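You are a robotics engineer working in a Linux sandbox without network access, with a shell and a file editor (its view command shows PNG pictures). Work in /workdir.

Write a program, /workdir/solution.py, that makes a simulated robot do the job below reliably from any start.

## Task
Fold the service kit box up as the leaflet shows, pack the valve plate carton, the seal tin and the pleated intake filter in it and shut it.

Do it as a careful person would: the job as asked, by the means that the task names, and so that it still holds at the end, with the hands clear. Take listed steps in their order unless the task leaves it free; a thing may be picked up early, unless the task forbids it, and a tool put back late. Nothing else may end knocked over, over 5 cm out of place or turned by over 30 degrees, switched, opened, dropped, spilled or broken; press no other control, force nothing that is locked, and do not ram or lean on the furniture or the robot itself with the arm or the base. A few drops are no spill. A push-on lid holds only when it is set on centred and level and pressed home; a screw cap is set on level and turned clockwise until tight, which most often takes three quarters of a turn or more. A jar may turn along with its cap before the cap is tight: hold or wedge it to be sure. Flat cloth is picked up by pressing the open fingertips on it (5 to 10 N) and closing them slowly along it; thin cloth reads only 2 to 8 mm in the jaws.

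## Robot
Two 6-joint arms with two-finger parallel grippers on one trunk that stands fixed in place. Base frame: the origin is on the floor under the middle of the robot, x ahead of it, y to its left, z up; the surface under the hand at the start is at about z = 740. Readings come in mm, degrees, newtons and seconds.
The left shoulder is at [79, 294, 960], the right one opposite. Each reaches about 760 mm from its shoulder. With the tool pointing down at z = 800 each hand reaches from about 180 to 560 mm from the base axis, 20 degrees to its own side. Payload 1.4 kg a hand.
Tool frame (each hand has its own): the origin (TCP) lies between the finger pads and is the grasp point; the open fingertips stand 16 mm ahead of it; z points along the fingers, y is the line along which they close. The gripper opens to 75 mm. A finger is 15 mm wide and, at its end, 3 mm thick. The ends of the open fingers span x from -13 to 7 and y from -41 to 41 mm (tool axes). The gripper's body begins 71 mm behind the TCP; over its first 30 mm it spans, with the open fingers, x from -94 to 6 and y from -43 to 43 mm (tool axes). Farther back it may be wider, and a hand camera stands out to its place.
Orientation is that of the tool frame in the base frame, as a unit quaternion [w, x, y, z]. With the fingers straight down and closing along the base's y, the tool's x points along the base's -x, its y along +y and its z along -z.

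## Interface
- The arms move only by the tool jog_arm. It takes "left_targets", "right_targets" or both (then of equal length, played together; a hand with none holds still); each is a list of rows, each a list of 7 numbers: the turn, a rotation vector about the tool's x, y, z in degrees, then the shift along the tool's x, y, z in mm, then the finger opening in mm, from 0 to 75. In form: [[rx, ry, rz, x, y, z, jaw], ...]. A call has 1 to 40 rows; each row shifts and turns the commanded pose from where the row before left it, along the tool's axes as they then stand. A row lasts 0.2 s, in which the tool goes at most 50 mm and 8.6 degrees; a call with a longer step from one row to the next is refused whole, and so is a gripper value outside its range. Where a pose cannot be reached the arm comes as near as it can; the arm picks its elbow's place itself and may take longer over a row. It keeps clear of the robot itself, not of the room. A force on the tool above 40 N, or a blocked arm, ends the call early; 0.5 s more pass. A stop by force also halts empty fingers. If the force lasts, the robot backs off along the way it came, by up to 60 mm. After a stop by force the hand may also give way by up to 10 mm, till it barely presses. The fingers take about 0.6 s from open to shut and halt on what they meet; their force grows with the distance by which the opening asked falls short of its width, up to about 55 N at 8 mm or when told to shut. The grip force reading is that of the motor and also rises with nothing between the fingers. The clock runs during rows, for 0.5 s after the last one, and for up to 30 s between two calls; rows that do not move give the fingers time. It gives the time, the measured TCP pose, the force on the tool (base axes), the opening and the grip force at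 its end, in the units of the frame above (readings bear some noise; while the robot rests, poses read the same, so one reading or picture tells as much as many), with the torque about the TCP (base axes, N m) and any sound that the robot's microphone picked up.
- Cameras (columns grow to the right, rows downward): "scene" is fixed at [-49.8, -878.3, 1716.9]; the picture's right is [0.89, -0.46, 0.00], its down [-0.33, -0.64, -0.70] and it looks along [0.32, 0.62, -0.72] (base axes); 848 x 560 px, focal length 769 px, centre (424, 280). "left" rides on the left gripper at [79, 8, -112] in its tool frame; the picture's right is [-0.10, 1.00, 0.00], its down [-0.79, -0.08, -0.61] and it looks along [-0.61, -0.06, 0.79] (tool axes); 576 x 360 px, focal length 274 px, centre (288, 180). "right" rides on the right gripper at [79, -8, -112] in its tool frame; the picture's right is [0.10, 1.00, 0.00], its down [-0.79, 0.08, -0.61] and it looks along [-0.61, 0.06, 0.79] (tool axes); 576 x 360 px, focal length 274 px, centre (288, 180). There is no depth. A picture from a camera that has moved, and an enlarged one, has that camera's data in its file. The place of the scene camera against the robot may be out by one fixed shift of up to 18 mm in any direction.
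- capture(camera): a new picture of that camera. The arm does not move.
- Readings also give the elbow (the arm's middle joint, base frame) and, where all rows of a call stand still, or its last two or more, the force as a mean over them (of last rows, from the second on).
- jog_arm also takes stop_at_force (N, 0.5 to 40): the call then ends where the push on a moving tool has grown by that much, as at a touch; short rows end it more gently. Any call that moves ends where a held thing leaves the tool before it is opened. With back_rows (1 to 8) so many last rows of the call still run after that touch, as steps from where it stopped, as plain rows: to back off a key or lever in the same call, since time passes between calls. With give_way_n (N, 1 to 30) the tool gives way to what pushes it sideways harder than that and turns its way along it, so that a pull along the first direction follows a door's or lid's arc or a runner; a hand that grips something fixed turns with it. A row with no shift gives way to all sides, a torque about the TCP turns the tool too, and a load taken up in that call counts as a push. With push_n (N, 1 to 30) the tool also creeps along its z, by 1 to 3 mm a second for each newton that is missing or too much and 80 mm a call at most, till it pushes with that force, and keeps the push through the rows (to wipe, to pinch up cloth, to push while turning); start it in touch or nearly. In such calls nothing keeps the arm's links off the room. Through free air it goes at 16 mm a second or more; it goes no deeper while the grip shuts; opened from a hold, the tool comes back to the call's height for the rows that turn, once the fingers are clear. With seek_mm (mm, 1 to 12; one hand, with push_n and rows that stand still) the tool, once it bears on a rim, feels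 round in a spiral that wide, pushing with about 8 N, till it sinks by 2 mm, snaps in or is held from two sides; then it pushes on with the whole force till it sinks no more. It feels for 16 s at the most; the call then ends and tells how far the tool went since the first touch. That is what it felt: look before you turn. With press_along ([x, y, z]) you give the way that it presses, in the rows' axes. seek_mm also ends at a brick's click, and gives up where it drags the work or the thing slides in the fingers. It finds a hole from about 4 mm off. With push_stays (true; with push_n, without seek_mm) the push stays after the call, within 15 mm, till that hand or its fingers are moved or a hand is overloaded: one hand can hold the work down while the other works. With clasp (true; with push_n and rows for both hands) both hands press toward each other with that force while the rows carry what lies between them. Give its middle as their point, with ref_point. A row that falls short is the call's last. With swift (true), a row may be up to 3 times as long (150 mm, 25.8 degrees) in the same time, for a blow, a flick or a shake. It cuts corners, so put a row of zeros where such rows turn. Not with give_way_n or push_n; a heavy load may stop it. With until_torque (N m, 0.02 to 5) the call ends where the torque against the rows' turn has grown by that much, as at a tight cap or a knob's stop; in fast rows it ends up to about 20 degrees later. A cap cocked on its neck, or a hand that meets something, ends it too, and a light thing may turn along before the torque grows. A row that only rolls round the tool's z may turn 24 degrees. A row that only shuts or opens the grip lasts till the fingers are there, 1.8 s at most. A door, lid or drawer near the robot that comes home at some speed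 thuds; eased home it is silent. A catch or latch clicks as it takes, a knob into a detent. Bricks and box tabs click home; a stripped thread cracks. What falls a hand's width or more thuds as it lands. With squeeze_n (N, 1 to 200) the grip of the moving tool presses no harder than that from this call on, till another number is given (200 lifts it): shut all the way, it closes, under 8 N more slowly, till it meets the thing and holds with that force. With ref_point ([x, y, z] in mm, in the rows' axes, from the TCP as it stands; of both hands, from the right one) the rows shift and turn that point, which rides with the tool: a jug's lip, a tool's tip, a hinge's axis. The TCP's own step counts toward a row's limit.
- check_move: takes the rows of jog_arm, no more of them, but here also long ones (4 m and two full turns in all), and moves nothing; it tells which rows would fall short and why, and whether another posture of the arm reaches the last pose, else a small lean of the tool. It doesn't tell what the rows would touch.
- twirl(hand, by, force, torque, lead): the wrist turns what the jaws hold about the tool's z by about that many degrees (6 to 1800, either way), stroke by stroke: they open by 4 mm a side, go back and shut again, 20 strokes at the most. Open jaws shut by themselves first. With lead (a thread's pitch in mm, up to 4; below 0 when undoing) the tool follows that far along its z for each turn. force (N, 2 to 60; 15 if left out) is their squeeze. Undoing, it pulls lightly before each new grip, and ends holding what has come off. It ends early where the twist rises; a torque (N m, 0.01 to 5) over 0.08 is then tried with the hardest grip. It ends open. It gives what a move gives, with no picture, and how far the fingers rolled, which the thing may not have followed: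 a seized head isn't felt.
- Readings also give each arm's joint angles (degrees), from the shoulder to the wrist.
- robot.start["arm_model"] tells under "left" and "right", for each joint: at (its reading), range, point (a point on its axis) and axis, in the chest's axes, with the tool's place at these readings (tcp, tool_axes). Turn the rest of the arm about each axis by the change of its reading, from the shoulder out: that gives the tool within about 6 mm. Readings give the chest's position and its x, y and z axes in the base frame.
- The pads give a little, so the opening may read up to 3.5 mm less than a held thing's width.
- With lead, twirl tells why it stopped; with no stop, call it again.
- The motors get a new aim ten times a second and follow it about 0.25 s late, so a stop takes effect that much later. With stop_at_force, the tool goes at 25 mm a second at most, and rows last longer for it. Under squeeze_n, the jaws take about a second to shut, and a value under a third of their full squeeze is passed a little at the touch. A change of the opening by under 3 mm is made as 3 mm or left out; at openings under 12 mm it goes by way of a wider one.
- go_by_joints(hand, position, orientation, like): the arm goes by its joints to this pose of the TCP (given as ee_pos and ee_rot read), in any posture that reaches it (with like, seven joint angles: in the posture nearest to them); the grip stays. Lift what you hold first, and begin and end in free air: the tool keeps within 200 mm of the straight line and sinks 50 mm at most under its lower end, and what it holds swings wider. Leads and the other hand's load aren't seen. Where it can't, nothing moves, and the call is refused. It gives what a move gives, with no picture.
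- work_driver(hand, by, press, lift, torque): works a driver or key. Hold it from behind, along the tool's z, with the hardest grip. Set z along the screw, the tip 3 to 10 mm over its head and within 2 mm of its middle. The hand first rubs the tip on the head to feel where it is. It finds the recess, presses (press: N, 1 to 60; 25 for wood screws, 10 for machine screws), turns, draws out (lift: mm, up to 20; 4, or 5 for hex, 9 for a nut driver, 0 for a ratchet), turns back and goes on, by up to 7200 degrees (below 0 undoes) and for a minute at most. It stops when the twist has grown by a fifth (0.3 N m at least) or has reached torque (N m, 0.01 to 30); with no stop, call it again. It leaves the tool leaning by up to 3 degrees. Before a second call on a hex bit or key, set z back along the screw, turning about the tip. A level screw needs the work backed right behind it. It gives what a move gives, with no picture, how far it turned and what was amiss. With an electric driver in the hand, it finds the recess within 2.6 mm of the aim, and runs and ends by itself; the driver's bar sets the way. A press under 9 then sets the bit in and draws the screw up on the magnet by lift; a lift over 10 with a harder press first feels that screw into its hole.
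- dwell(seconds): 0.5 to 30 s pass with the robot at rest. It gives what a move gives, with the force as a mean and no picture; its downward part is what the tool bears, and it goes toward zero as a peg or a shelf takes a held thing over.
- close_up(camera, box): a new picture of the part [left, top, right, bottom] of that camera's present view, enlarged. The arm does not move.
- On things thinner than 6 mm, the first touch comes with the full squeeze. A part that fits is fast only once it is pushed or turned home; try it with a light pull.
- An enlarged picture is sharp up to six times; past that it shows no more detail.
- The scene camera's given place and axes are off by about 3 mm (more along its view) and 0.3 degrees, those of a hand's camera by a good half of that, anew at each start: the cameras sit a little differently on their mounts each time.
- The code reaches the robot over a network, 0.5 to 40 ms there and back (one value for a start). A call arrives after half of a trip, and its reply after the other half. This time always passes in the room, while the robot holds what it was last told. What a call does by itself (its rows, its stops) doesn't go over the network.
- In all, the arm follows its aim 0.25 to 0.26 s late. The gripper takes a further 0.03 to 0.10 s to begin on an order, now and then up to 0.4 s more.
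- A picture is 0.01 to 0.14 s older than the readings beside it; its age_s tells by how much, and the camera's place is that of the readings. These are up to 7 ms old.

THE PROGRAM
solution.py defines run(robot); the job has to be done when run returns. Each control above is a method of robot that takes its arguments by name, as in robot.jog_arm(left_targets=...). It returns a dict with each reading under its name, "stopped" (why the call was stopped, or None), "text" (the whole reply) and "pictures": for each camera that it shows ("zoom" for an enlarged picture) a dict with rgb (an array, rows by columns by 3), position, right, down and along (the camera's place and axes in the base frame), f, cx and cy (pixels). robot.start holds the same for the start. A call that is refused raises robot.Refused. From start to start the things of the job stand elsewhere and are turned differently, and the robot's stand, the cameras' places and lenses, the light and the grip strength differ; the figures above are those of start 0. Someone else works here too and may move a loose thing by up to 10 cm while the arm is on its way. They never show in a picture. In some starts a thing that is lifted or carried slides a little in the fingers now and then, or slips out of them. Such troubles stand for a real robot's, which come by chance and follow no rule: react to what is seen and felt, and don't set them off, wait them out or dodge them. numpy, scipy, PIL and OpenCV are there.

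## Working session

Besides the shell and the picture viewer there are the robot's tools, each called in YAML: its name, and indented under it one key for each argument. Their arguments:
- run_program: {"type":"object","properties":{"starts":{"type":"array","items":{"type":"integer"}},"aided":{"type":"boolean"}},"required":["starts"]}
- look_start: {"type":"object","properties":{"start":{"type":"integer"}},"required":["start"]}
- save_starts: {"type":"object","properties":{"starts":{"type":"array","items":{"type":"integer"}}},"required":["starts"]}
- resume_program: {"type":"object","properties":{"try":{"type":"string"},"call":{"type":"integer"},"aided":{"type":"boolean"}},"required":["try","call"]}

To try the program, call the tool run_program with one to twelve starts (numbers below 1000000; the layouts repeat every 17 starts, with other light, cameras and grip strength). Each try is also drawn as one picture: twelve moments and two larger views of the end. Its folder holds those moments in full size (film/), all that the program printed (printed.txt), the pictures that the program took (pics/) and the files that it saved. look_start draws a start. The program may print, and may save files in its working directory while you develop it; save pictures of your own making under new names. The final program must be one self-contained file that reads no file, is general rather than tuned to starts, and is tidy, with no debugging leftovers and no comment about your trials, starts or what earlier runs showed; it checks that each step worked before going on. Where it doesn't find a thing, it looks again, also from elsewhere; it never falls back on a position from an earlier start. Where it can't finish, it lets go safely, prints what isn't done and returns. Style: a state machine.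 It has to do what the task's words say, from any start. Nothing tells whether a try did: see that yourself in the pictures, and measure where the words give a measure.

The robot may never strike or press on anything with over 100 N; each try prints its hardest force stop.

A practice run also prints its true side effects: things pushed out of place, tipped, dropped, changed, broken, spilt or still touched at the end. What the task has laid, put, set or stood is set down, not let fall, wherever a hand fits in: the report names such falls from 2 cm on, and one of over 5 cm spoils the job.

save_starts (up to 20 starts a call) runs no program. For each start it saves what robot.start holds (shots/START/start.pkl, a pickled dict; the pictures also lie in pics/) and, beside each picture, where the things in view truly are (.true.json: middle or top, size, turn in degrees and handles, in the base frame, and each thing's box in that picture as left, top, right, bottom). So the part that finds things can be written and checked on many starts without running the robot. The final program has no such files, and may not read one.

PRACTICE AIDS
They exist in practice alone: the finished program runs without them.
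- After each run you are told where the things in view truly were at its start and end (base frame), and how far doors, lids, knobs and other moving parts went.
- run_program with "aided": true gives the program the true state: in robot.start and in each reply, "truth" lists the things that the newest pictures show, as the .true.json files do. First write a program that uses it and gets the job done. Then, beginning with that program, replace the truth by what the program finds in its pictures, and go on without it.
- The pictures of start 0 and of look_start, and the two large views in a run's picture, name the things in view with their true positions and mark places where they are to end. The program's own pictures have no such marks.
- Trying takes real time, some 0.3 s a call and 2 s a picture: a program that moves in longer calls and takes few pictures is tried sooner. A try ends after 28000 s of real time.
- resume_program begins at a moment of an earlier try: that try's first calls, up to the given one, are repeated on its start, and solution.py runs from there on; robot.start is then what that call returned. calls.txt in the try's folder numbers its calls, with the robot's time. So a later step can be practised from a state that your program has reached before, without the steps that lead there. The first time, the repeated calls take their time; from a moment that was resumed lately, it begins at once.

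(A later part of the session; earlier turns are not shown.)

```bash
cd /workdir && cat src/p5.py
```

```text
# ---------------------------------------------------------------- the job

class Job(Bench):
    """The state machine: each state does one step, and the next is chosen by what is then known."""

    # the room that folding takes, in the box's frame
    ROOM = both_halves([(100, -215), (150, -135), (150, 250), (70, 315)])
    SLOTS = {'carton': (33, 2), 'tin': (-36, 30), 'filter': (-36, -28)}  # x toward the robot
    LEANS = 15, 25, 0, -12, -25, -35, 38  # of a hand that takes an item, toward its camera
    BOX_LEANS = LEANS[:2]  # those that fit into the box
    FLAT = 8  # a panel under this angle leaves no room for a fingertip
    # kind: where along its crease; the hand's lean, tilts over and beside it, and opening;
    # how far to bend it, and what is enough at rest
    FOLDS = {'side': (42, 15, (6, 6), 75, 124, 76), 'wing': (212, 24, (6, -1), 36, 165, 92),
             'flap': (0, 0, (18, 18), 36, 90, 45)}
    PRY_AT = {'side': 55, 'wing': 200, 'flap': 0}

    def __init__(self, robot):
        super().__init__(robot)
        self.failures = collections.Counter()  # by the arguments of the step that failed

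    @property
    def seated(self):
        """Whether both tabs of the double wall have clicked home."""
        return self.rig.clicks >= 2

    def next_state(self):
        """The next step and its arguments, or None when all is done."""
        if not self.surveyed:
            return self.survey,
        angle = self.belief.angles
        if self.packed or self.seated and angle['back'] > 17:
            if angle['back'] < 65 and not self.at_home(False):
                return self.drag, *self.easiest_drag(['side+', 'side-'])
            for name in ITEMS:
                if name in self.items:
                    if self.in_box(self.items[name]):
                        return self.note_packed, name
                    return self.pack if self.handy(name, self.items[name], 5) else self.move_aside, name
                if name not in self.packed:
                    return self.survey,
            return None if angle['back'] > 82 and angle['lid'] > 84 else (self.shut,)
        for name, place in self.items.items():
            if self.clearance(name, place) < 0:
                return self.move_aside, name
        low = [name for name in ('side+', 'side-') if angle[name] < self.FOLDS['side'][-1]]
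        if len(low) < 2 and not self.at_home(bool(low) or self.seated):
            return self.drag, *self.easiest_drag({'side+', 'side-'} - set(low))
        if low:
            name, hand = self.easiest_side(low)
            return self.pry if angle[name] < self.FLAT else self.fold, name, hand
        for end, enough in (('back', 82), ('front', 70)):
            for sign in (-self.near, self.near):
                if angle[signed(f'{end} ear', sign)] < enough:
                    return self.turn_ear, end, sign
        if not self.seated:
            if angle['top'] <= 35:
                return self.curl if angle['front'] > 10 else self.rock,
            if angle['inner'] <= 12:
                return self.hook,
            return self.seat if angle['front'] > 80 and angle['inner'] > 70 else self.roll,
        names = signed('wing', self.near), signed('wing', -self.near), 'flap'
        for name in names:
            if angle[name] < self.FLAT:
                return self.pry, name, self.rear
        for name in names:
            if angle[name] < self.FOLDS[name[:4]][-1]:
                return self.fold, name, self.rear
        return self.tip,

    def run(self):
        tries = collections.Counter()
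        while state := self.next_state():
            step, *arguments = state
            tries[state] += 1
            if tries[state] > 7:
                print('Not done: no success with', step.__name__, *arguments, '-', self.left_to_do())
                break
            try:
                step(*arguments)
            except Trouble as trouble:
                print(step.__name__, *arguments, 'failed:', trouble)
                self.failures[tuple(arguments)] += 1
                self.recover()
        self.withdraw()

    def left_to_do(self):
        loose = [name for name in ITEMS if name not in self.packed]
        return 'the box is not shut' + (f'; not packed: {", ".join(loose)}' if loose else '')

    def withdraw(self):
        """Set down what is held, let go and take the hands away, last one that holds the card down."""
        for _ in range(3 * bool(self.put_back)):
            with contextlib.suppress(Trouble):
                self.put_back()
                break
        self.put_back = None
        for hand in sorted(HANDS, key=lambda hand: self.doing[hand] is not None) * 2:
            with contextlib.suppress(Trouble):
                if self.doing[hand] is None:
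                    arm = self.arms[hand]
                    self.go(hand, arm.way(jaw=min(75, arm.gap + 20)), rest=2, squeeze_n=200)
                self.park(hand)

    def recover(self):
        self.withdraw()
        self.belief.disturb(10, 4)
        if self.seated:
            self.expect_locked()
        with contextlib.suppress(Trouble):
            self.survey()

    # ------------------------------------------------------------ the items

    def clearance(self, name, place):
        """How far an item there is from the room that the box takes, now and on its way home."""
        corners = [apply(on_table(*box), at_height(self.ROOM, 0)) for box in (self.belief.place, self.home)]
        room = cv2.convexHull(np.vstack(corners)[:, :2].astype('f4'))
        outline = apply(on_table(*place), at_height(ITEMS[name][0], 0))
        return -max(cv2.pointPolygonTest(room, (x, y), True) for x, y, _ in outline)

    def item_way(self, place, lean, z=4, jaw=75, push=0, back=0):
        """The hand at an item's place, its camera toward the place's x, drawn back along the fingers."""
        frame = self.lid_motion @ on_table(*place) if self.on_lid(place) else on_table(*place)
        spot = [5 - 0.15 * lean + back * sin(lean), 0, z + max(0, -10 - lean / 2) + back * cos(lean)]
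        return self.way(spot, (lean, 0), (1, 0), (0, 0, -push), jaw, frame=frame)

    def easiest_grasp(self, name, place, hand, leans, any_turn=False):
        """The ease, turned place and lean of the best grasp of an item at that place."""
        others = [other[:2] for key, other in self.items.items() if key != name]
        grasps = []
        for yaw in (0, 180, *(range(10, 360, 20) if any_turn or name != 'carton' else ())):
            turned = place + [0, 0, yaw]
            fingers = apply(on_table(*turned), [(-8, 43, 0), (-8, -43, 0)])[:, :2]
            room = min([norm(finger - other) - 35 for finger in fingers for other in others] + [25])
            for lean in leans:
                ways = [self.item_way(turned, lean, z, back=up) for z, up in ((4, 0), (4, 80), (40, 40))]
                grasps.append((min(self.arms[hand].ease(*ways), room), turned, lean))
        return max(grasps, key=lambda grasp: min(grasp[0], 8 * grasp[0]) - abs(grasp[2] - 15) / 3)

    def handy(self, name, place, least):
        """Whether an item there can be taken in a grasp that also fits into the box."""
        return self.easiest_grasp(name, place, hand_for(place), self.BOX_LEANS)[0] > least

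    def sight(self, name, hand, place, lean, back=80):
        """Look at an item from just above a grasp, and note where it is."""
        self.park(opposite(hand))
        self.fly(hand, self.item_way(place, lean, back=back))
        picture = self.rig.picture(hand)
        self.belief.update(picture)
        seen = [found for found, _ in self.sightings(picture, name) if norm((found - place)[:2]) < 150]
        require(seen, f'the {name} is not where it was')
        self.items[name] = seen[0]

    def inspect(self, name):
        """Look at an item from close by. Returns the hand that does."""
        hand = hand_for(self.items[name])
        self.sight(name, hand, *self.easiest_grasp(name, self.items[name], hand, self.LEANS, True)[1:])
        return hand

    def pick(self, name, hand, leans):
        """Take an item up. Returns the hand's lean."""
        _, place, lean = self.easiest_grasp(name, self.items[name], hand, leans)
        for _ in range(4):
            self.sight(name, hand, place, lean, 45)
            error = self.items[name] - place
            error[2] = wrap(2 * error[2]) / 2 * (name == 'carton')
            place = place + error
            if norm(error[:2]) > 25 or abs(error[2]) > 15:
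                _, place, lean = self.easiest_grasp(name, place, hand, leans)
            elif norm(error[:2]) < 10:
                break
        else:
            raise Trouble(f'the {name} does not keep its place')
        self.go(hand, self.item_way(place, lean, back=32), rest=2)
        self.rig.settle(hand)
        self.go(hand, self.item_way(place, lean), speed=10, rest=1)
        gap = self.rig.grip(hand, 0, 15)
        require(abs(gap - ITEMS[name][2] + 2) < 6, f'the fingers missed the {name}')
        place = np.r_[max(place[0], STAND[1, 0] + 62), place[1:]]  # out from under the stand
        self.put_back = lambda: self.set_down(name, hand, place, lean)
        self.go(hand, self.item_way(place, lean, 16, 0), self.item_way(place, lean, 20, 0, back=45))
        return lean

    def set_down(self, name, hand, place, lean):
        """Carry the item to a place on the table or in the box, lower it and let go."""
        arm, width, boxed = self.arms[hand], ITEMS[name][2], self.in_box(place)

        def way(z, jaw=0, push=0):
            return self.item_way(place, lean, z + CARD * boxed, jaw, push)

        require(arm.gap > width - 8, f'the {name} has slipped out')
        self.fly(hand, way(59 if boxed else 25), speed=28)
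        self.rig.settle(hand)
        self.go(hand, way(12), speed=9)
        self.go(hand, way(2, push=3), speed=4, rest=1)
        require(arm.gap > width - 8, f'the {name} has slipped out')
        require(arm.spot[2] < way(28).spot[2], f'the {name} rests on something')
        self.put_back, jaw = None, arm.gap + 11
        self.go(hand, Way(arm.tool(arm.joints)))  # or the fingers would strike down as they open
        self.rig.grip(hand, jaw)
        self.go(hand, way(30, jaw), way(72, jaw), speed=15)
        self.go(hand, way(88, 75), rest=2)

    def free_places(self, name, hand, least):
        """The nearest places on a hand's side, on bare mat and clear of the box's room and the items."""
        bare = cv2.morphologyEx(self.bare.astype('u1'), cv2.MORPH_CLOSE, np.ones((9, 9)))
        margin = 10 * cv2.distanceTransform(np.pad(bare, 1), cv2.DIST_L2, 3)[1:-1, 1:-1]
        others = [other[:2] for key, other in self.items.items() if key != name]
        places = [np.array([x, y, 0]) for x, y, _ in self.GRID[::2, ::2][margin[::2, ::2] >= least]]
        places = [place for place in places if place[0] < 540 and hand_for(place) == hand
                  and self.clearance(name, place) > least - 37
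                  and all(norm(other - place[:2]) > least + 35 for other in others)]
        return sorted(places, key=lambda place: norm((place - self.items[name])[:2]))[:50]

    def move_aside(self, name):
        """Move an item to a handy place outside the room that the folding takes."""
        def ease(option):
            return min(10, self.easiest_grasp(name, self.items[name], option[1], option[2:])[0])

        own = self.inspect(name)
        options = itertools.product((55, 45), (own, opposite(own)), self.LEANS)
        for margin, hand, lean in sorted(options, key=ease, reverse=True):
            for place in self.free_places(name, hand, margin):
                ease_there, place, _ = self.easiest_grasp(name, place, hand, [lean])
                if ease_there > 8 and self.handy(name, place, 12):
                    self.pick(name, hand, [lean])
                    self.set_down(name, hand, place, lean)
                    self.items[name] = place
                    return
        raise Trouble(f'there is no free place for the {name}')

    def pack(self, name):
        hand, (x, y) = self.inspect(name), self.SLOTS[name]
        slot = pose(turn([0, 0, 90 * self.own_side(hand)]), [self.near * x, y, 0])
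        lean = self.pick(name, hand, self.BOX_LEANS)
        self.hover(hand, self.item_way(place_of(self.belief.box @ slot), lean, 75, 0))
        place = place_of(self.belief.box @ slot)
        self.set_down(name, hand, place, lean)
        self.items[name] = place
        self.note_packed(name)
        self.look(hand)

    def note_packed(self, name):
        self.packed[name] = apply(inverse(self.belief.box), [*self.items.pop(name)[:2], TABLE])

    # ------------------------------------------------------------ sides, wings and flap

    def station(self, name, hand, prying=False):
        along, lean = (self.PRY_AT[name[:4]], 0) if prying else self.FOLDS[name[:4]][:2]
        return Station(self, hand, name, along * self.own_side(hand), lean)

    def easiest_hold(self, name, hand):
        """The ease and the way of holding the bottom down clear of a hand that folds a side."""
        station, other = self.station(name, hand), opposite(hand)
        sweep = [station.way(r, z, 6, 1, 75) for r, z in ((58, 68), (45, 10), (20, 38), (-25, 30))]
        forearm = np.vstack([self.arms[hand].forearm(way) for way in sweep])
        ears = [apply(self.belief.box @ panel_frames({name: angle})[name],
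                      [(133 * station.out[0], y, 0) for y in range(-127, 128, 10)])
                for angle in range(70, 140, 10)]

        def ease(hold):
            way = self.holding_way(other, hold, 3, 20)
            room = min(*map(way.room_from, sweep), way.room(np.vstack(ears)),
                       cdist(self.arms[other].forearm(way), forearm).min() - 120)
            reach = self.arms[other].ease(way, self.holding_way(other, hold, 75))
            return min(reach, room - 12, 7) - hold.lean / 100

        holds = [Hold(x * self.near, y * self.own_side(other), lean, tilt, roll)
                 for roll in (0, 45) for y, lean in ((32, 26), (44, 26), (38, 35), (44, 44))
                 for tilt in (0, 12, -12, 24) for x in (8, 28)]
        hold = max(holds, key=ease)
        return ease(hold), hold

    def easiest_side(self, names):
        def ease(name, hand):
            flat, leaning = self.station(name, hand, True), self.station(name, hand)
            ways = [flat.way(-20, z, tilt, -1, 75) for z, tilt in ((3, 4), (25, 4), (3, -22))]
            ways += [leaning.way(r, z, 6, 1, 75) for r, z in ((60, 5), (60, 65), (-20, 27))]
            ease = min(self.arms[hand].ease(*ways), self.easiest_hold(name, hand)[0])
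            return ease - 3 * self.failures[name, hand]

        return max(itertools.product(names, (self.rear, self.front)), key=lambda pair: ease(*pair))

    def pry(self, name, hand):
        """Pinch between a panel's edge and the card behind its crease, and tip the edge up."""
        station, arm = self.station(name, hand, True), self.arms[hand]
< truncated lines 290-437 >
...missed the ear')
        self.go(hand, *map(way, np.linspace(max(now, first), stop, 9)), swing=8, rest=2)
        self.rig.wait(4)
        require(self.arms[hand].gap > 0.5, 'the ear has slipped out')
        rest = 0.62 * (stop - 10)
        self.belief.expect({name: rest}, 2, sure=True)
        self.go(hand, *map(way, np.linspace(stop, rest + 3, 4)[1:]), *[way(rest + 3, 31, 30, wall)] * 3,
                way(rest + 3, 70, 30, wall), swing=8, speed=20, squeeze_n=200)

    def rock(self):
        """Tip the box up by a front ear, so that the table bends the front wall's crease."""
        hand, sign = self.front, self.near

        def way(seat, tip=0, z=34, jaw=0, push=0):
            """seat presses the side upright and the ear's foot on the bottom."""
            motion = (about([0, -71.6, 0], [tip, 0, 0]) @ about([sign * 86.5, 0, 1.5], [0, -sign * seat, 0])
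                      @ about([sign * 88, -68, 0], [0, 0, -0.3 * sign * seat]))
            tool = self.way([sign * 47, -72, z], frame=self.belief.box @ motion).tool
            return Way(tool, push=(0, 0, -push), jaw=jaw)

        self.approach(hand, way(0, z=74, jaw=40))
        self.go(hand, way(0, jaw=40), speed=15, rest=1)
        require(0.5 < self.rig.grip(hand, 0, 30) < 9, 'the fingers missed the ear')
        self.go(hand, way(14), way(14, push=8), swing=4, rest=1)
        self.belief.doubt({'front': (0, 45)})
        self.belief.disturb(4, 2)
        self.put_back = lambda: self.go(hand, way(14), speed=15, swing=4)
        for tip in (10, 20, 30, 38):
            self.go(hand, way(14, tip, push=8), speed=15, swing=3)
        self.rig.wait(3)
        self.belief.expect({'front': 16}, 6)
        self.go(hand, *[way(14, tip, push=8) for tip in (30, 23, 15, 8, 0)], way(14), way(4),
                speed=20, swing=5, rest=1)
        self.put_back = None
        self.rig.grip(hand, 40)
        self.go(hand, way(4, z=84, jaw=40), rest=2)
        self.look(hand)

    def curl(self):
        """With the front wall held flat, bend the crease at its top."""
        hand = self.front

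        def way(y, z, push=(0, 0), lean=34):
            return self.way([-10 * self.near, y, z], (0, -lean), push=(0, *push), jaw=0)

        self.approach(hand, way(-202, 45))
        if self.belief.angles['front'] <= 10:
            return
        self.go(hand, way(-187, 10), way(-164, 10), speed=12, rest=2)
        self.hold(self.rear, Hold(19 * self.near, -72 - 28 * cos(self.belief.angles['front']), 28), 16)
        self.belief.doubt({'front': (0, 30), 'top': (0, 80)})
        self.go(hand, way(-156, 14, (2, 1)), way(-146, 24, (4, 2)), way(-134, 33, (5, 1)), speed=5)
        for y, z in ((-122, 37), (-112, 35), (-106, 32)):
            self.rig.track(hand, way(y, z, lean=38), 9)
        self.rig.wait(3)
        self.belief.expect({'front': 12, 'top': 60, 'inner': 3}, 5)
        self.go(hand, way(-142, 34), way(-167, 25), speed=15)

    def hook(self):
        """Take the inner wall from above and bend it in; a pull keeps the softer crease from giving."""
        hand = self.front

        def way(angle, crease, along=12, jaw=0, pull=0):
            box, crease = self.belief.box, np.array([3 * self.near, *crease])
            tips = crease + along * np.array([0, -cos(angle), sin(angle)])
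            tool = self.way(tips, (0, angle - 90)).tool @ about(TIP, [0, -26, 0])
            return Way(tool, apply(inverse(tool) @ box, crease), box[:3, :3] @ [0, -pull, -pull / 8], jaw)

        def resting(along, jaw):
            angle = self.belief.angles
            crease = apply(panel_frames(angle)['inner'], [0, -126.6, CARD / 2])[1:]
            return way(angle['front'] + angle['top'] + angle['inner'], crease, along, jaw)

        self.approach(hand, resting(75, 44), Hold(0, 150, 15))
        if self.belief.angles['top'] <= 35:
            return
        self.go(hand, resting(12, 44), speed=15, rest=1)
        require(0.5 < self.rig.grip(hand, 0, 30) < 9, 'the fingers missed the inner wall')
        self.rig.grip(hand, 0)
        self.belief.doubt({'front': (0, 30), 'top': (30, 80), 'inner': (0, 60)})
        self.go(hand, way(88, (-120, 10), pull=8), swing=4)
        self.go(self.rear, self.arms[self.rear].way(self.belief.box[:3, :3] @ [0, 7, -23]))
        sweep = (100, 12), (110, 13), (118, 14.2), (125, 15.8), (131, 17.5), (137, 19)
        self.go(hand, *[way(angle, (-120, 10), pull=pull) for angle, pull in sweep], swing=2)
        self.rig.wait(2.5)
        self.belief.expect({'front': 8, 'top': 56, 'inner': 27}, 5)
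        self.go(hand, way(110, (-121, 11), pull=8), resting(12, 0), swing=4, rest=1)
        self.rig.grip(hand, 44)
        self.go(hand, resting(75, 44), rest=2)

    def roll(self):
        """One fingertip raises the front wall, the other turns the inner wall down over the ears."""
        hand, arm = self.front, self.arms[self.front]

        def lift(front, force=0):
            wall, normal = np.array([[-cos(front), sin(front)], [-sin(front), -cos(front)]])
            y, z = (-71.6, 1.5) + np.interp(front, [10, 40, 85], [45, 40, 34]) * wall + 4 * normal
            return self.way([8 * self.near, y, max(z, 4)], (0, -36 - front / 12),
                            push=(0, *(-force * normal)), jaw=75, finger=(0, -1))

        def way(tip, other, push=(0, 0)):
            run, rise = np.subtract(tip, other)
            return self.way([8 * self.near, *tip], (0, -slope(rise, run)), push=(0, *push),
                            jaw=math.hypot(run, rise), finger=(0, 1))

        def before(front, y, z=0):
            return lift(front).moved(translation(*self.belief.box[:3, :3] @ [0, -y, z]))

        self.approach(hand, before(10, 55, 66), Hold(25 * self.near, 14, 24))
        first = self.belief.angles['front']
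        self.go(hand, before(first, 50, 18), before(first, 22), speed=15, rest=2)
        self.rig.settle(hand)
        self.belief.doubt({'front': (0, 90), 'top': (45, 75), 'inner': (20, 75)})
        self.go(hand, before(first, 6), lift(first + 5, 2), speed=5)
        self.go(hand, lift(first + 20, 4), speed=5)
        for front in np.arange(first + 35, 78, 15):
            self.rig.track(hand, lift(front), 8)
        self.rig.track(hand, lift(83), 8)
        self.go(hand, lift(86, 7.5), speed=5, rest=1)
        self.go(hand, way((-39, 70), (-80, 34), (7.5, -1)), speed=5, squeeze_n=9)
        self.go(hand, way((-38, 56), (-79, 32), (4.5, -4)), speed=5)
        for push in range(6, 20, 3):
            self.go(hand, way((-38, 40), (-78, 29), (2, -push)), speed=5, rest=1)
            if arm.spot[2] < TABLE + 42:
                break
        self.go(hand, way((-44, 27), (-77, 24), (0, -8)), speed=5)
        self.go(hand, self.astride(-61, 20, 29, 8), self.astride(-61, 7, 28, 9), speed=4, rest=1)
        _, y, z = apply(inverse(self.belief.box), arm.spot)
        require(y > -72 and z < 24, 'the inner wall does not go down')
        self.pinch()

    def astride(self, y, z, jaw, push=0):
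        return self.way([8 * self.near, y, z], (0, -3), push=(0, 0, -push), jaw=jaw)

    def pinch(self):
        """Squeeze the double wall shut. Then stroke it down, and squeeze till the tabs find their slots."""
        hand = self.front
        self.go(hand, self.astride(-63, 9, 27))
        self.rig.grip(hand, 0, 30)
        self.rig.grip(hand, 0)
        self.go(hand, self.astride(-69, 8, 0), rest=2)
        if self.arms[hand].gap <= 5:  # a single wall has been pinched, and so straightened
            self.belief.expect({'front': 35, 'top': 18, 'inner': 20}, 8, sure=True)
        require(5 < self.arms[hand].gap < 12, 'the double wall does not shut')
        for _ in range(3):
            self.rig.grip(hand, 18)
            if self.seated:
                break
            self.go(hand, self.astride(-68, 16, 18))
            self.rig.grip(hand, 0, 12)
            self.go(hand, self.astride(-69, 8, 0, 20), speed=3, rest=1)
            self.rig.grip(hand, 0, 30)
            self.go(hand, self.astride(-69, 6, 0, 24), rest=3)
            self.go(hand, self.astride(-69, 8, 0))
        self.rig.grip(hand, 36)
        self.go(hand, self.astride(-69, 90, 36))
        self.expect_locked()

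    def expect_locked(self):
        walls = 'front', 'top', 'inner', 'side+', 'side-', 'front ear+', 'front ear-'
        self.belief.expect(dict.fromkeys(walls, 90), 2, sure=True)

    def seat(self):
        """Press on the double wall till its tabs click home; if they do not, pinch it again."""
        hand = self.front

        def way(z, push=0):
            return self.way([0, -65.5, z], camera=(0, -1), push=(0, 0, -push), jaw=0)

        self.approach(hand, way(80))
        self.go(hand, way(60), rest=2)
        self.rig.settle(hand)
        self.go(hand, way(52), way(52, 10), way(52, 22), speed=5, rest=3)
        self.go(hand, way(52), way(85))
        if not self.seated:
            self.hover(hand, self.astride(-63, 75, 40))
            self.go(hand, self.astride(-63, 9, 40), speed=12, rest=1)
            self.pinch()

    # ------------------------------------------------------------ back wall and lid

    def tip(self):
        """Tip the box over backward by its double wall, so that the table bends the back wall up."""
        hand = self.rear

        def way(angle, load=1.0):
            box, down = self.belief.box, load * np.interp(angle, [0, 50], [4, 9])
            tool = self.way([0, -68, 25], frame=box @ about([0, 71.6, 1.5], [-angle, 0, 0])).tool
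            return Way(tool, apply(inverse(tool) @ box, [0, 71.6 + 200 / down, 0]),
                       box[:3, :3] @ [0, 0.3 * down, -down])

        self.approach(hand, self.way([0, -68, 75], jaw=50))
        self.go(hand, self.way([0, -68, 25], jaw=50), speed=15, rest=1)
        require(6 < self.rig.grip(hand, 0, 30) < 13, 'the fingers missed the double wall')
        self.rig.grip(hand, 0)
        self.belief.doubt({'back': (0, 50)})
        self.belief.disturb(4, 2)
        self.put_back = lambda: self.go(hand, self.way([0, -68, 25]), speed=15, swing=4)
        for angle in (10, 25, 40, 55, 72):
            self.go(hand, way(angle), speed=15, swing=5)
        self.rig.wait(4)
        self.belief.expect({'back': 28, 'lid': 1}, 4)
        self.go(hand, *[way(angle, 0.4) for angle in (58, 43, 29, 14, 0)], speed=18, rest=1)
        self.go(hand, self.way([0, -68, 25]))
        self.put_back = None
        self.rig.grip(hand, 50)
        self.go(hand, self.way([0, -68, 90], jaw=50), rest=2)
        self.look(hand)

    def behind(self, y, z, lean, push):
        """The open rear hand, its lower fingertip behind the back wall and its upper over the lid."""
        return self.way([0, y, z], (0, lean), push=(0, *push), jaw=58, finger=(0, 1))

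    def shut(self):
        self.tuck(self.raise_back())
        self.park(self.rear)
        self.rig.wait(3)
        self.belief.expect({'back': 88, 'lid': 91, 'flap': 88, 'wing+': 92, 'wing-': 92}, 3)
        self.belief.disturb(8, 2)
        self.go(self.front, self.upright(300, 130 * self.near, 200), rest=2)
        self.look(self.front)
        self.belief.doubt({'flap': (10, 100)})  # it shows again if the lid has sprung open

    def raise_back(self):
        """One hand pins the double wall; the other raises the back wall. Returns that hand's lean."""
        def pin(y, z, push=(0, 0)):
            return self.way([0, y, z], (0, -42), push=(0, *push), jaw=0)

        self.approach(self.front, pin(-87, 85))
        self.go(self.front, pin(-66, 66), speed=20, rest=2)
        self.rig.settle(self.front)
        self.go(self.front, pin(-66, 53), pin(-66, 53, (0, -6)), speed=4, rest=1)
        self.go(self.front, pin(-66, 53, (3, -18)))
        require(self.arms[self.front].spot[2] > TABLE + 45, 'the finger slid off the double wall')
        self.hover(self.rear, self.behind(290, 110, 56, (0, 0)))
        self.go(self.rear, self.behind(290, 20, 56, (0, 0)), speed=30, rest=1)
        self.belief.doubt({'back': (20, 92), 'lid': (0, 96)})
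        path = (233, 20, 0), (193, 57, -1), (148, 46, -1), (108, 40, -3), (70, 38, -6)
        self.go(self.rear, *[self.behind(y, z, 56, (push, -1)) for y, z, push in path], speed=10)
        self.go(self.rear, self.behind(70, 37, 50, (-6, -3)), self.behind(71, 37, 48, (-3, -4)),
                speed=10, swing=3, rest=1)
        sag = TABLE + 39 - self.arms[self.rear].spot[2]  # a hand that sags bends the lid farther
        self.go(self.front, pin(-66, 53), pin(-86, 68), pin(-126, 103), speed=15)
        return 48 + np.clip(sag, -2, 8)

    def tuck(self, rear_lean):
        """One finger leads the lid down while the other turns the flap in behind the double wall."""
        front, rear = self.front, self.rear

        def way(y, z, lean, push=(0, 0)):
            return self.way([8 * self.near, y, z], (0, -lean), push=(0, *push), jaw=45, finger=(0, -1))

        def back(lean, push):
            return self.behind(71, 37, lean, (-push, -4))

        def below(height):
            return self.arms[front].spot[2] < TABLE + height

        flap = panel_frames({'back': 90, 'lid': 63, 'flap': self.belief.angles['flap']})['flap']
        y, z = apply(flap, [0, 280, 0])[1:] + [-8, 1]
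        lean = math.degrees(math.asin(np.clip((65.5 - 0.51 * y - z) / 45, -0.5, 0.7)))
        self.go(rear, back(rear_lean, 3), speed=10, swing=3)
        self.go(front, way(-150, 165, 20), way(y, 165, lean), way(y, 135, lean))
        self.go(front, way(y, z, lean), speed=12, rest=2)
        self.rig.settle(front)
        self.belief.doubt({'flap': (10, 100)})
        self.rig.move({front: [way(y + 8, z - 1, lean, (1, 0)), way(-60, z - 4, 14, (2.5, 0)),
                               way(-53, 91, 15, (3.3, 0))],
                       rear: [back(rear_lean, 3), back(rear_lean, 5)]}, speed=5, rest=1)
        self.rig.track(front, way(-53, 91, 15), 4.5, tries=2, tolerance=3)
        push = self.arms[front].push @ self.belief.box[:3, 1]
        self.rig.move({front: [way(-54, 73, 14, (push, -1)), way(-55, 60, 10, (push, -2))],
                       rear: [back(rear_lean - 4, 5), back(37, 5)]}, speed=6, rest=1)
        if below(68):
            self.rig.move({front: [way(-65, 61, 10, (1, -2)), way(-79, 62, 10, (0, -2))],
                           rear: [back(37, 3), back(37, 2)]}, speed=5)
            self.go(front, way(-77, 57, 3, (0, -4)), way(-75, 51, 1, (0, -8)), speed=5, rest=2)
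        if tucked := below(66):
            self.go(rear, self.behind(71, 37, 37, (0, 0)), self.behind(131, 67, 37, (0, 0)))
            self.go(front, way(-75, 51, 1), way(-90, 140, 1))
        else:
            self.go(front, way(-70, 90, 15), way(-150, 165, 20), speed=12)
            self.go(rear, self.behind(71, 37, 46, (0, 0)), self.behind(200, 60, 56, (0, 0)), speed=12)
        self.belief.expect({'back': 75, 'lid': 65}, 10)
        require(tucked, 'the flap has caught on the double wall')


def run(robot):
    Job(robot).run()
```

```bash
cd /workdir && cat src/p2.py
```

```text
# ---------------------------------------------------------------- pictures

def ramp(value, zero, one):
    return np.clip((value - zero) / (one - zero), 0, 1)


def sample(image, pixels):
    grid = np.asarray(pixels, 'f4').reshape(len(pixels), -1, 2)
    return cv2.remap(image, grid[..., 0], grid[..., 1], cv2.INTER_LINEAR).reshape(pixels.shape[:-1])


class Picture:
    """A hand camera's picture, taken with open jaws and sorted by colour."""

    # the open gripper as the left camera sees it
    GRIPPER = np.array([(214, 151), (97, 270), (155, 359), (449, 359), (507, 278), (468, 226),
                        (360, 139), (358, 160), (373, 268), (300, 274), (290, 305), (224, 310),
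                        (222, 175)])
    # the outline of one open finger's end in the tool frame
    FINGER = np.array([(-12.5, 37.5, 8.5), (-4, 37.5, 16.8), (5.6, 37.5, 15.6), (5.5, 40.5, 16.1),
                       (5.5, 45, -8.8)])
    SHIFTS = np.dstack(np.meshgrid(*[np.arange(-12, 12.1, 0.25)] * 2)).reshape(-1, 2)

    def __init__(self, hand, data):
        self.hand, self.focal = hand, data['f']
        self.centre = np.array([data['cx'], data['cy']]) - 0.5
        self.read = pose_from_axes([data[k] for k in ('right', 'down', 'along')], data['position'])
        self.camera = self.read
        self.shape = data['rgb'].shape[:2]
        gripper = self.GRIPPER if hand == 'left' else self.GRIPPER * [-1, 1] + [575, 0]
        hidden = cv2.fillPoly(np.zeros(self.shape, 'u1'), [gripper.astype('i4')], 1)
        self.open = (1 - cv2.dilate(hidden, np.ones((19, 19)))).astype('f4')

        rgb = cv2.GaussianBlur(data['rgb'].astype('f4'), (0, 0), 0.8)
        grey = rgb[320:350, 220:360].mean((0, 1))  # the gripper's body gives the white balance
        r, g, b = (rgb * (grey.mean() / grey).astype('f4')).transpose(2, 0, 1)
        total = r + g + b + 15
        self.light, self.green = g, g - r
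        self.mat = ramp((g - r) / total, 0.02, 0.09) * ramp((g - b) / total, -0.01, 0.02)
        self.card = ramp((r - g) / total, 0.02, 0.045) * ramp((r - b) / total, 0.06, 0.1)
        self.amber = ramp((g - b) / total, 0.08, 0.13) * (r > g)
        dark = ramp(total / (3 * grey.mean() + 15), 1.7, 1.4) * ramp(abs(g - r) / total, 0.05, 0.03)
        self.cues = {'carton': ramp((b - r) / total, 0.18, 0.26) * ramp((b - g) / total, 0.04, 0.1),
                     'tin': ramp((r - g) / total, 0.11, 0.17) * ramp((g - b) / total, 0.07, 0.04),
                     'filter': dark * self.open}

    def project(self, points):
        """Pixels of points in the camera's frame."""
        return points[..., :2] / np.maximum(points[..., 2:], 5) * self.focal + self.centre

    def finger_match(self, corners, side):
        """For each shift, how well a finger's outline (camera frame) lies on a dark to light edge."""
        points, directions = along_outline(self.project(corners), 1.5)
        normals = side * directions[:, 1::-1] * [1, -1]
        pixels = points[:, :2] + self.SHIFTS[:, None]
        step = sample(self.light, pixels + normals) - sample(self.light, pixels - normals)
        return np.clip(step, -20, 20).mean(1)

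    def on_plane(self, pixel, z):
        ray = self.camera[:3, :3] @ [*((pixel - self.centre) / self.focal), 1]
        return (self.camera[:3, 3] + ray * (z - self.camera[2, 3]) / min(ray[2], -1e-3))[:2]

    def from_above(self, image, grid):
        """An image's values at the grid's points on the table."""
        return sample(image, self.project(apply(inverse(self.camera), grid)))

    def paint(self, mask, points, hull=False):
        """Fill a polygon that is given in the camera's frame, as far as it is before the lens."""
        if points[:, 2].min() < 20:
            kept = []
            for a, b in zip(points, np.roll(points, -1, 0)):
                if a[2] >= 20:
                    kept.append(a)
                if (a[2] >= 20) != (b[2] >= 20):
                    kept.append(a + (b - a) * (20 - a[2]) / (b[2] - a[2]))
            points = np.array(kept)
        if len(points):
            pixels = np.round(self.project(points) * 16).astype('i4')
            cv2.fillPoly(mask, [cv2.convexHull(pixels) if hull else pixels], 255, shift=4)
        return mask

    def silhouette(self, view, angles, names=PANELS):
        """The mask of these panels; view takes the box's frame to the camera's."""
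        frames, mask = panel_frames(angles), np.zeros(self.shape, 'u1')
        for name in names:
            for z in (0, CARD / 2, CARD):
                self.paint(mask, apply(view @ frames[name], at_height(PANELS[name][3], z)))
        return mask

    def outline(self, view, angles):
        """Points on the box's silhouette: their panels, places on them, pixels and normals."""
        frames, mask, found = panel_frames(angles), self.silhouette(view, angles), []
        for index, (name, (points, directions)) in enumerate(EDGES.items()):
            frame = view @ frames[name]
            low, high, ahead = (self.project(apply(frame, points + step))
                                for step in (0, [0, 0, CARD], directions))
            across = (ahead - low)[:, ::-1] * [1, -1]
            across /= np.linalg.norm(across, axis=1, keepdims=True) + 1e-9
            for normals in (across, -across):
                upper = ((high - low) * normals).sum(1, keepdims=True) > 0
                pixels = np.where(upper, high, low)
                inside, near, far = (sample(mask, pixels + k * normals) for k in (-1.5, 2, 4))
                keep = (inside > 128) & (near < 60) & (far < 60) & (apply(frame, points)[:, 2] > 20)
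                keep &= ((pixels > 4) & (pixels < np.array(self.shape[::-1]) - 5)).all(1)
                places = points + upper * [0, 0, CARD]
                found.append((np.full(keep.sum(), index), places[keep], pixels[keep], normals[keep]))
        return [np.concatenate(column) for column in zip(*found)]

    def edges_near(self, pixels, normals, reach):
        """How far along each normal the card gives way to the mat, and where it does at all."""
        steps = np.arange(-reach - 7, reach + 5.0)
        line = pixels[:, None] + steps[:, None] * normals[:, None]
        mat, card = (np.c_[np.zeros(len(line)), np.cumsum(sample(image, line), 1)]
                     for image in (self.mat, self.card))
        i = np.arange(7, len(steps) - 3)
        score = (mat[:, i + 4] - 2 * mat[:, i] + mat[:, i - 4]) / 4
        score *= ramp(card[:, i] - card[:, i - 7], 0, 2.5)
        best = (score - 0.25 * abs(steps[i] - 0.5) / reach).argmax(1)
        fine = steps[i][best, None] - 0.5 + np.arange(-3, 3.1, 0.5)
        green = sample(self.green, pixels[:, None] + fine[..., None] * normals[:, None])
        weight = np.maximum(np.diff(green, axis=1), 0) ** 2 + 1e-9
        offsets = (weight * (fine[:, 1:] - 0.25)).sum(1) / weight.sum(1)
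        return offsets, score[np.arange(len(line)), best] > 0.5

    def agreement(self, view, angles):
        """For each panel, how many outline points the picture bears out and how many it refutes."""
        panels, _, pixels, normals = self.outline(view, angles)
        right = wrong = np.zeros(0, bool)
        if len(panels):
            offsets, found = self.edges_near(pixels, normals, 4)
            right = found & (abs(offsets) < 2)
            wrong = ~right & ((sample(self.mat, pixels - 3 * normals) > 0.6)
                              | (sample(self.card, pixels + 3 * normals) > 0.6))
        return [np.bincount(panels[which], minlength=len(PANELS)) for which in (right, wrong)]

    def best_angles(self, view, angles, doubt):
        """The angles in doubt, near the expected ones, that cover most card and least mat."""
        own = carried_by(next(iter(doubt)))
        others = self.silhouette(view, angles, [name for name in PANELS if name not in own])
        gain = (self.card - self.mat) * (cv2.dilate(others, np.ones((5, 5))) == 0)
        step = (3, 6, 15)[len(doubt) - 1]
        tried = itertools.product(*[range(low, high + 1, step) for low, high in doubt.values()])
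        tried = np.array([[angles[name] for name in doubt], *tried], float)
        masks = (self.silhouette(view, {**angles, **dict(zip(doubt, row))}, own) for row in tried)
        scores = np.array([cv2.mean(gain, mask)[0] * cv2.countNonZero(mask) for mask in masks])
        fitting = tried[scores > scores.max() - max(40, 0.04 * abs(scores.max()))]
        return dict(zip(doubt, min(fitting, key=lambda row: norm(row - tried[0]))))

    def box_guesses(self, around, angles, shift, swing):
        """The best few places (x, y, yaw) for the box within shift and swing of a place."""
        cell, half = 5, 68
        steps = np.arange(-half - shift // cell, half + shift // cell + 1) * cell
        grid = np.dstack([*np.meshgrid(around[0] + steps, around[1] + steps),
                          np.full((len(steps),) * 2, TABLE)])
        evidence = self.from_above(self.card - self.mat, grid)
        eye, frames, guesses = self.camera[:3, 3], panel_frames(angles), []
        for yaw in around[2] + np.arange(-swing, swing + 1, 4):
            shadow = np.zeros((2 * half + 1,) * 2, 'f4')
            for name, panel in PANELS.items():
                points = apply(on_table(*around[:2], yaw) @ frames[name], at_height(panel[3], 1))
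                stretch = (eye[2] - TABLE) / np.maximum(eye[2] - points[:, 2:], 30)
                cast = (eye + (points - eye) * stretch)[:, :2] - around[:2]
                cv2.fillPoly(shadow, [np.round(cast / cell + half).astype('i4')], 1)
            _, score, _, best = cv2.minMaxLoc(cv2.matchTemplate(evidence, shadow, cv2.TM_CCORR))
            guesses.append((score, *(around[:2] + steps[half + np.array(best)]), yaw))
        chosen = []
        for _, *place in sorted(guesses, reverse=True):
            if len(chosen) < 4 and all(abs(wrap(place[2] - other[2])) > 12 for other in chosen):
                chosen.append(np.array(place))
        return chosen

    def item_mask(self, name, place, grow=0, whole=True):
        """An item's silhouette at (x, y, yaw), or that of its top."""
        outline, height, _ = ITEMS[name]
        outline = np.array(outline) * (1 + grow / norm(outline[0]))
        points = np.vstack([at_height(outline, z) for z in (height * (not whole), height)])
        points = apply(inverse(self.camera) @ on_table(*place), points)
        return self.paint(np.zeros(self.shape, 'u1'), points, hull=True) > 0

    def past_stand(self):
        """The mask of what the robot's stand does not hide."""
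        mask, (back, front) = np.zeros(self.shape, 'u1'), STAND
        for x, z in ((front[0], back[2]), (back[0], front[2])):
            face = (x, back[1], z), (x, front[1], z), front, front * [1, -1, 1]
            self.paint(mask, apply(inverse(self.camera), face))
        return cv2.dilate(mask, np.ones((9, 9))) == 0

    def blobs(self, name, cue):
        """Where on the table there are patches of an item's colour of about the right size."""
        patches = cv2.morphologyEx((cue > 0.5).astype('u1'), cv2.MORPH_CLOSE, np.ones((5, 5)))
        _, _, stats, middles = cv2.connectedComponentsWithStats(patches)
        for area, middle in zip(stats[1:, cv2.CC_STAT_AREA], middles[1:]):
            spot = self.on_plane(middle, TABLE + ITEMS[name][1])
            if area > 20 and 130 < spot[0] < 720 and abs(spot[1]) < 660:
                if 0.05 < area / (self.item_mask(name, [*spot, 0]).sum() + 1) < 1.8:
                    yield spot

    def sightings(self, name):
        """The places (x, y, yaw) where an item shows, each with its size in pixels."""
        free, found = self.past_stand(), []
        cue, shown = self.cues[name] * free, self.open * free
        ground = np.minimum(self.mat + self.card * (1 - cue), 1)
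        thing = (1 - 2 * ground) * shown
        # the wall of the tin mirrors the mat, and that of the filter is the colour of card
        whole = name == 'carton'
        moves = np.array([*itertools.product((0, -1, 1), (0, -1, 1), [0]), (0, 0, whole), (0, 0, -whole)])

        def score(place):
            return thing[self.item_mask(name, place, whole=whole)].sum()

        def fitted(place):
            for step in (18 * whole, 8, 8, 8, 8, 4, 4, 4, 2, 2, 2, 1, 1, 1):
                place = max(place + step * moves, key=score)
            return place

        for spot in self.blobs(name, cue):
            place = max((fitted([*spot, yaw]) for yaw in range(0, 180, 45 if whole else 180)), key=score)
            inside = self.item_mask(name, place, whole=whole)
            ring = self.item_mask(name, place, 12) & ~self.item_mask(name, place, 4)
            middle = self.project(apply(inverse(self.camera) @ on_table(*place), [0, 0, 10]))
            size, margin = inside.sum(), min(*middle, *(self.shape[::-1] - middle))
            if not size or margin < 0.3 * math.sqrt(size) or self.open[inside].mean() < 0.75:
                continue
            alone = (ground * shown - cue / 2)[ring].sum() / (shown[ring].sum() + 1)
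            # a dark patch is the filter if its pleats show, or if from close by it is plainly a disc
            fits = (name != 'filter' or self.amber[self.item_mask(name, place)].mean() > 0.02
                    or size > 1500 and min(alone - 0.3, cue[inside].mean(), thing[inside].mean()) > 0.6)
            if fits and alone > 0.6 and thing[inside].mean() > 0.25 and cue[inside].mean() > 0.06:
                found.append((place, size))
        return sorted(found, key=lambda sighting: -sighting[1])


def true_mount(mount, pictures):
    """Correct the camera's place on the hand by where its pictures show the fingertips."""
    equations, shifts = [], []
    for side in (1, -1):
        corners = apply(inverse(mount), Picture.FINGER * [1, side, 1])
        match = sum(picture.finger_match(corners, side) for picture in pictures)
        x, y, z = corners.mean(0)
        equations += list(np.array([[1, 0, -x / z], [0, 1, -y / z]]) * pictures[0].focal / z)
        shifts += list(Picture.SHIFTS[match.argmax()])
    return mount @ translation(*-np.linalg.lstsq(equations, shifts, rcond=None)[0])


class Belief:
    """A Kalman filter over the box's place, its crease angles and the joints' reading errors.

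    The state has 12 numbers for each arm (fixed errors, then those that change with the posture),
    the box's x, y and yaw, and the angles.
    """

    FIXED = np.array([1.5, 2.5, 3, 3.5, 2, 4])
    CHANGING = np.array([0.25, 0.3, 0.4, 0.6, 0.3, 0.6])
    PLACE, ANGLES = slice(24, 27), slice(27, None)
    CHAINS = [{'front': (0, 90), 'top': (0, 90), 'inner': (0, 105)}, {'back': (0, 96), 'lid': (0, 96)},
              *({name: (0, 120)} for name in CREASES[5:])]

    def __init__(self, arms):
        self.arms, self.found, self.calibrated = arms, False, set()
        self.doubts = {}  # by the first crease of a chain: the limits of angles that may be far off
        spread = np.r_[self.FIXED, self.CHANGING, self.FIXED, self.CHANGING, 300, 300, 90,
                       np.full(len(CREASES), 0.3)]
        self.state, self.covariance = np.zeros(len(spread)), np.diag(spread ** 2)
        self.state[self.PLACE] = 400, 0, 0

    @property
    def place(self):
        return self.state[self.PLACE].copy()

    @property
    def box(self):
        return on_table(*self.place)

    @property
    def angles(self):
        return dict(zip(CREASES, self.state[self.ANGLES]))

    def doubt(self, limits):
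        self.doubts[next(iter(limits))] = limits

    def expect(self, angles, spread, sure=False):
        """Replace what is known of these creases' angles."""
        for name, angle in angles.items():
            if sure:
                self.doubts.pop(name, None)
            i = self.ANGLES.start + CREASES.index(name)
            self.covariance[i] = self.covariance[:, i] = 0
            self.state[i], self.covariance[i, i] = angle, spread ** 2

    def disturb(self, shift, swing, place=None):
        """The box may have moved by about this much, from where it was or from a new place."""
        self.covariance[self.PLACE, self.PLACE] += np.diag([shift, shift, swing]) ** 2
        if place is not None:
            self.state[self.PLACE] = *place[:2], self.place[2] + wrap(place[2] - self.place[2])

    def errors(self, hand, state):
        return state[12 * HANDS.index(hand):][:12].reshape(2, 6).sum(0)

    def camera(self, picture, state):
        arm = self.arms[picture.hand]
        return arm.chain.forward(picture.joints + self.errors(picture.hand, state)) @ arm.lens

    def view(self, picture, state):
        view = inverse(self.camera(picture, state)) @ on_table(*state[self.PLACE])
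        return view, dict(zip(CREASES, state[self.ANGLES]))

    def advance(self, picture):
        """Let what may have changed since the last picture grow less certain."""
        arm = self.arms[picture.hand]
        picture.joints = arm.chain.solve(picture.read @ inverse(arm.mount), arm.joints)[0]
        moved, arm.last_seen = picture.joints - arm.last_seen, picture.joints
        kept = np.exp(-abs(moved) / 25 - norm(moved) / 60)
        i = np.arange(6) + 6 + 12 * HANDS.index(picture.hand)
        self.state[i] *= kept
        self.covariance[i] *= kept[:, None]
        self.covariance[:, i] *= kept
        self.covariance[i, i] += (1 - kept ** 2) * self.CHANGING ** 2
        creep = np.where(self.state[self.ANGLES] > 5, 1.5, 0.4)
        self.covariance[self.ANGLES, self.ANGLES] += np.diag(creep ** 2)
        self.disturb(1, 0.3)

    def residuals(self, picture, state, panels, places, targets, normals):
        """How far the outline points are from their edges, and how that goes with the state."""
        view, angles = self.view(picture, state)
        frames = np.array([view @ frame for frame in panel_frames(angles).values()])
        points = np.einsum('nij,nj->ni', frames[panels, :3], at_height(places, 1))
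        pull = np.c_[normals, -(normals * points[:, :2]).sum(1) / points[:, 2]]
        pull *= picture.focal / points[:, 2:]
        jacobian = np.zeros((len(points), len(state)))
        first, back = 12 * HANDS.index(picture.hand), inverse(view)
        for i in [*range(first, first + 6), 24, 25, 26]:
            nudged = self.view(picture, state + 0.01 * np.eye(len(state))[i])[0] @ back
            jacobian[:, i] = ((apply(nudged, points) - points) * pull).sum(1) / 0.01
        jacobian[:, first + 6:first + 12] = jacobian[:, first:first + 6]
        for i, name in enumerate(CREASES):
            _, point, axis, _ = PANELS[name]
            lever = points - apply(frames[i + 1], [*point, CARD / 2])
            motion = np.cross(frames[i + 1, :3, :2] @ np.radians(axis), lever)
            jacobian[:, self.ANGLES.start + i] = (motion * pull).sum(1) * MOVES_WITH[panels, i]
        return ((picture.project(points) - targets) * normals).sum(1), jacobian

    def fit(self, picture, state, reaches):
        """Draw the model's outline onto the picture's edges, from this state on."""
        prior = information = np.linalg.inv(self.covariance)
        for reach in (*reaches, 6, 4, 3):
            panels, places, pixels, normals = picture.outline(*self.view(picture, state))
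            if len(panels) < 10:
                break
            offsets, found = picture.edges_near(pixels, normals, reach)
            edges = [a[found] for a in (panels, places, pixels + offsets[:, None] * normals, normals)]
            scale = max(0.6, reach / 5)
            for _ in range(3):
                misses, jacobian = self.residuals(picture, state, *edges)
                weighted = jacobian.T / (1 + (misses / scale) ** 2) / (3 * scale) ** 2
                information = weighted @ jacobian + prior
                pull = weighted @ misses + prior @ (state - self.state)
                state = state - np.linalg.solve(information, pull)
        right, wrong = picture.agreement(*self.view(picture, state))
        return Fit(state, np.linalg.inv(information), right, wrong)

    def refit(self, picture, fit, doubts):
        """Search the angles in doubt and fit again."""
        for doubt in doubts:
            state = fit.state.copy()
            self.expect(picture.best_angles(*self.view(picture, state), doubt), 6)
            for i in (self.ANGLES.start + CREASES.index(name) for name in doubt):
                state[i] = self.state[i]
            fit = self.fit(picture, state, (10,))
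        return fit

    def update(self, picture, wide=False):
        """Take in a picture; a wide view may also correct any angle. Returns whether the box shows."""
        self.advance(picture)
        picture.camera = self.camera(picture, self.state)
        before, best = (self.state.copy(), self.covariance.copy()), None
        for start in self.starting_points(picture):
            fit = self.refit(picture, self.fit(picture, *start), self.doubts.values())
            self.state = before[0].copy()
            if not best or fit.merit > best.merit + 10:
                best = fit
            if best.sure and self.found:
                break
        if wide and self.found and not best.sure and best.right.sum() > 40:
            wrong = dict(zip(PANELS, best.wrong))
            best = self.refit(picture, best, [c for c in self.CHAINS if sum(map(wrong.get, c)) > 4])
        if not best.sure or not self.found and best.right.sum() < 80:
            self.state, self.covariance = before
            return False
        self.state, self.covariance, self.found = best.state, best.covariance, True
        right = dict(zip(PANELS, best.right))
        self.doubts = {first: doubt for first, doubt in self.doubts.items()
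                       if sum(right[name] for name in carried_by(first)) < 8}
        self.calibrated.add(picture.hand)
        self.arms[picture.hand].errors = self.errors(picture.hand, self.state)
        picture.camera = self.camera(picture, self.state)
        return True

    def starting_points(self, picture):
        """States to fit from: the expected one, then those with the box where a search finds it."""
        if self.found:
            yield self.state.copy(), (10,)
            yield self.state.copy(), (30, 18, 10)
        window = (140, 32) if self.found else (300, 180)
        guesses = picture.box_guesses(self.place, self.angles, *window)
        if picture.hand in self.calibrated:
            self.disturb(60, 20)
        for guess in guesses:
            state = self.state.copy()
            state[self.PLACE] = guess
            yield state, (30, 18, 10)


class Fit:
    """A state fitted to a picture, with the outline points for and against it by panel."""

    def __init__(self, state, covariance, right, wrong):
        self.state, self.covariance, self.right, self.wrong = state, covariance, right, wrong
        self.merit = right.sum() - 2 * wrong.sum()
        self.sure = right.sum() >= 25 and wrong.sum() < 0.18 * right.sum()
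```

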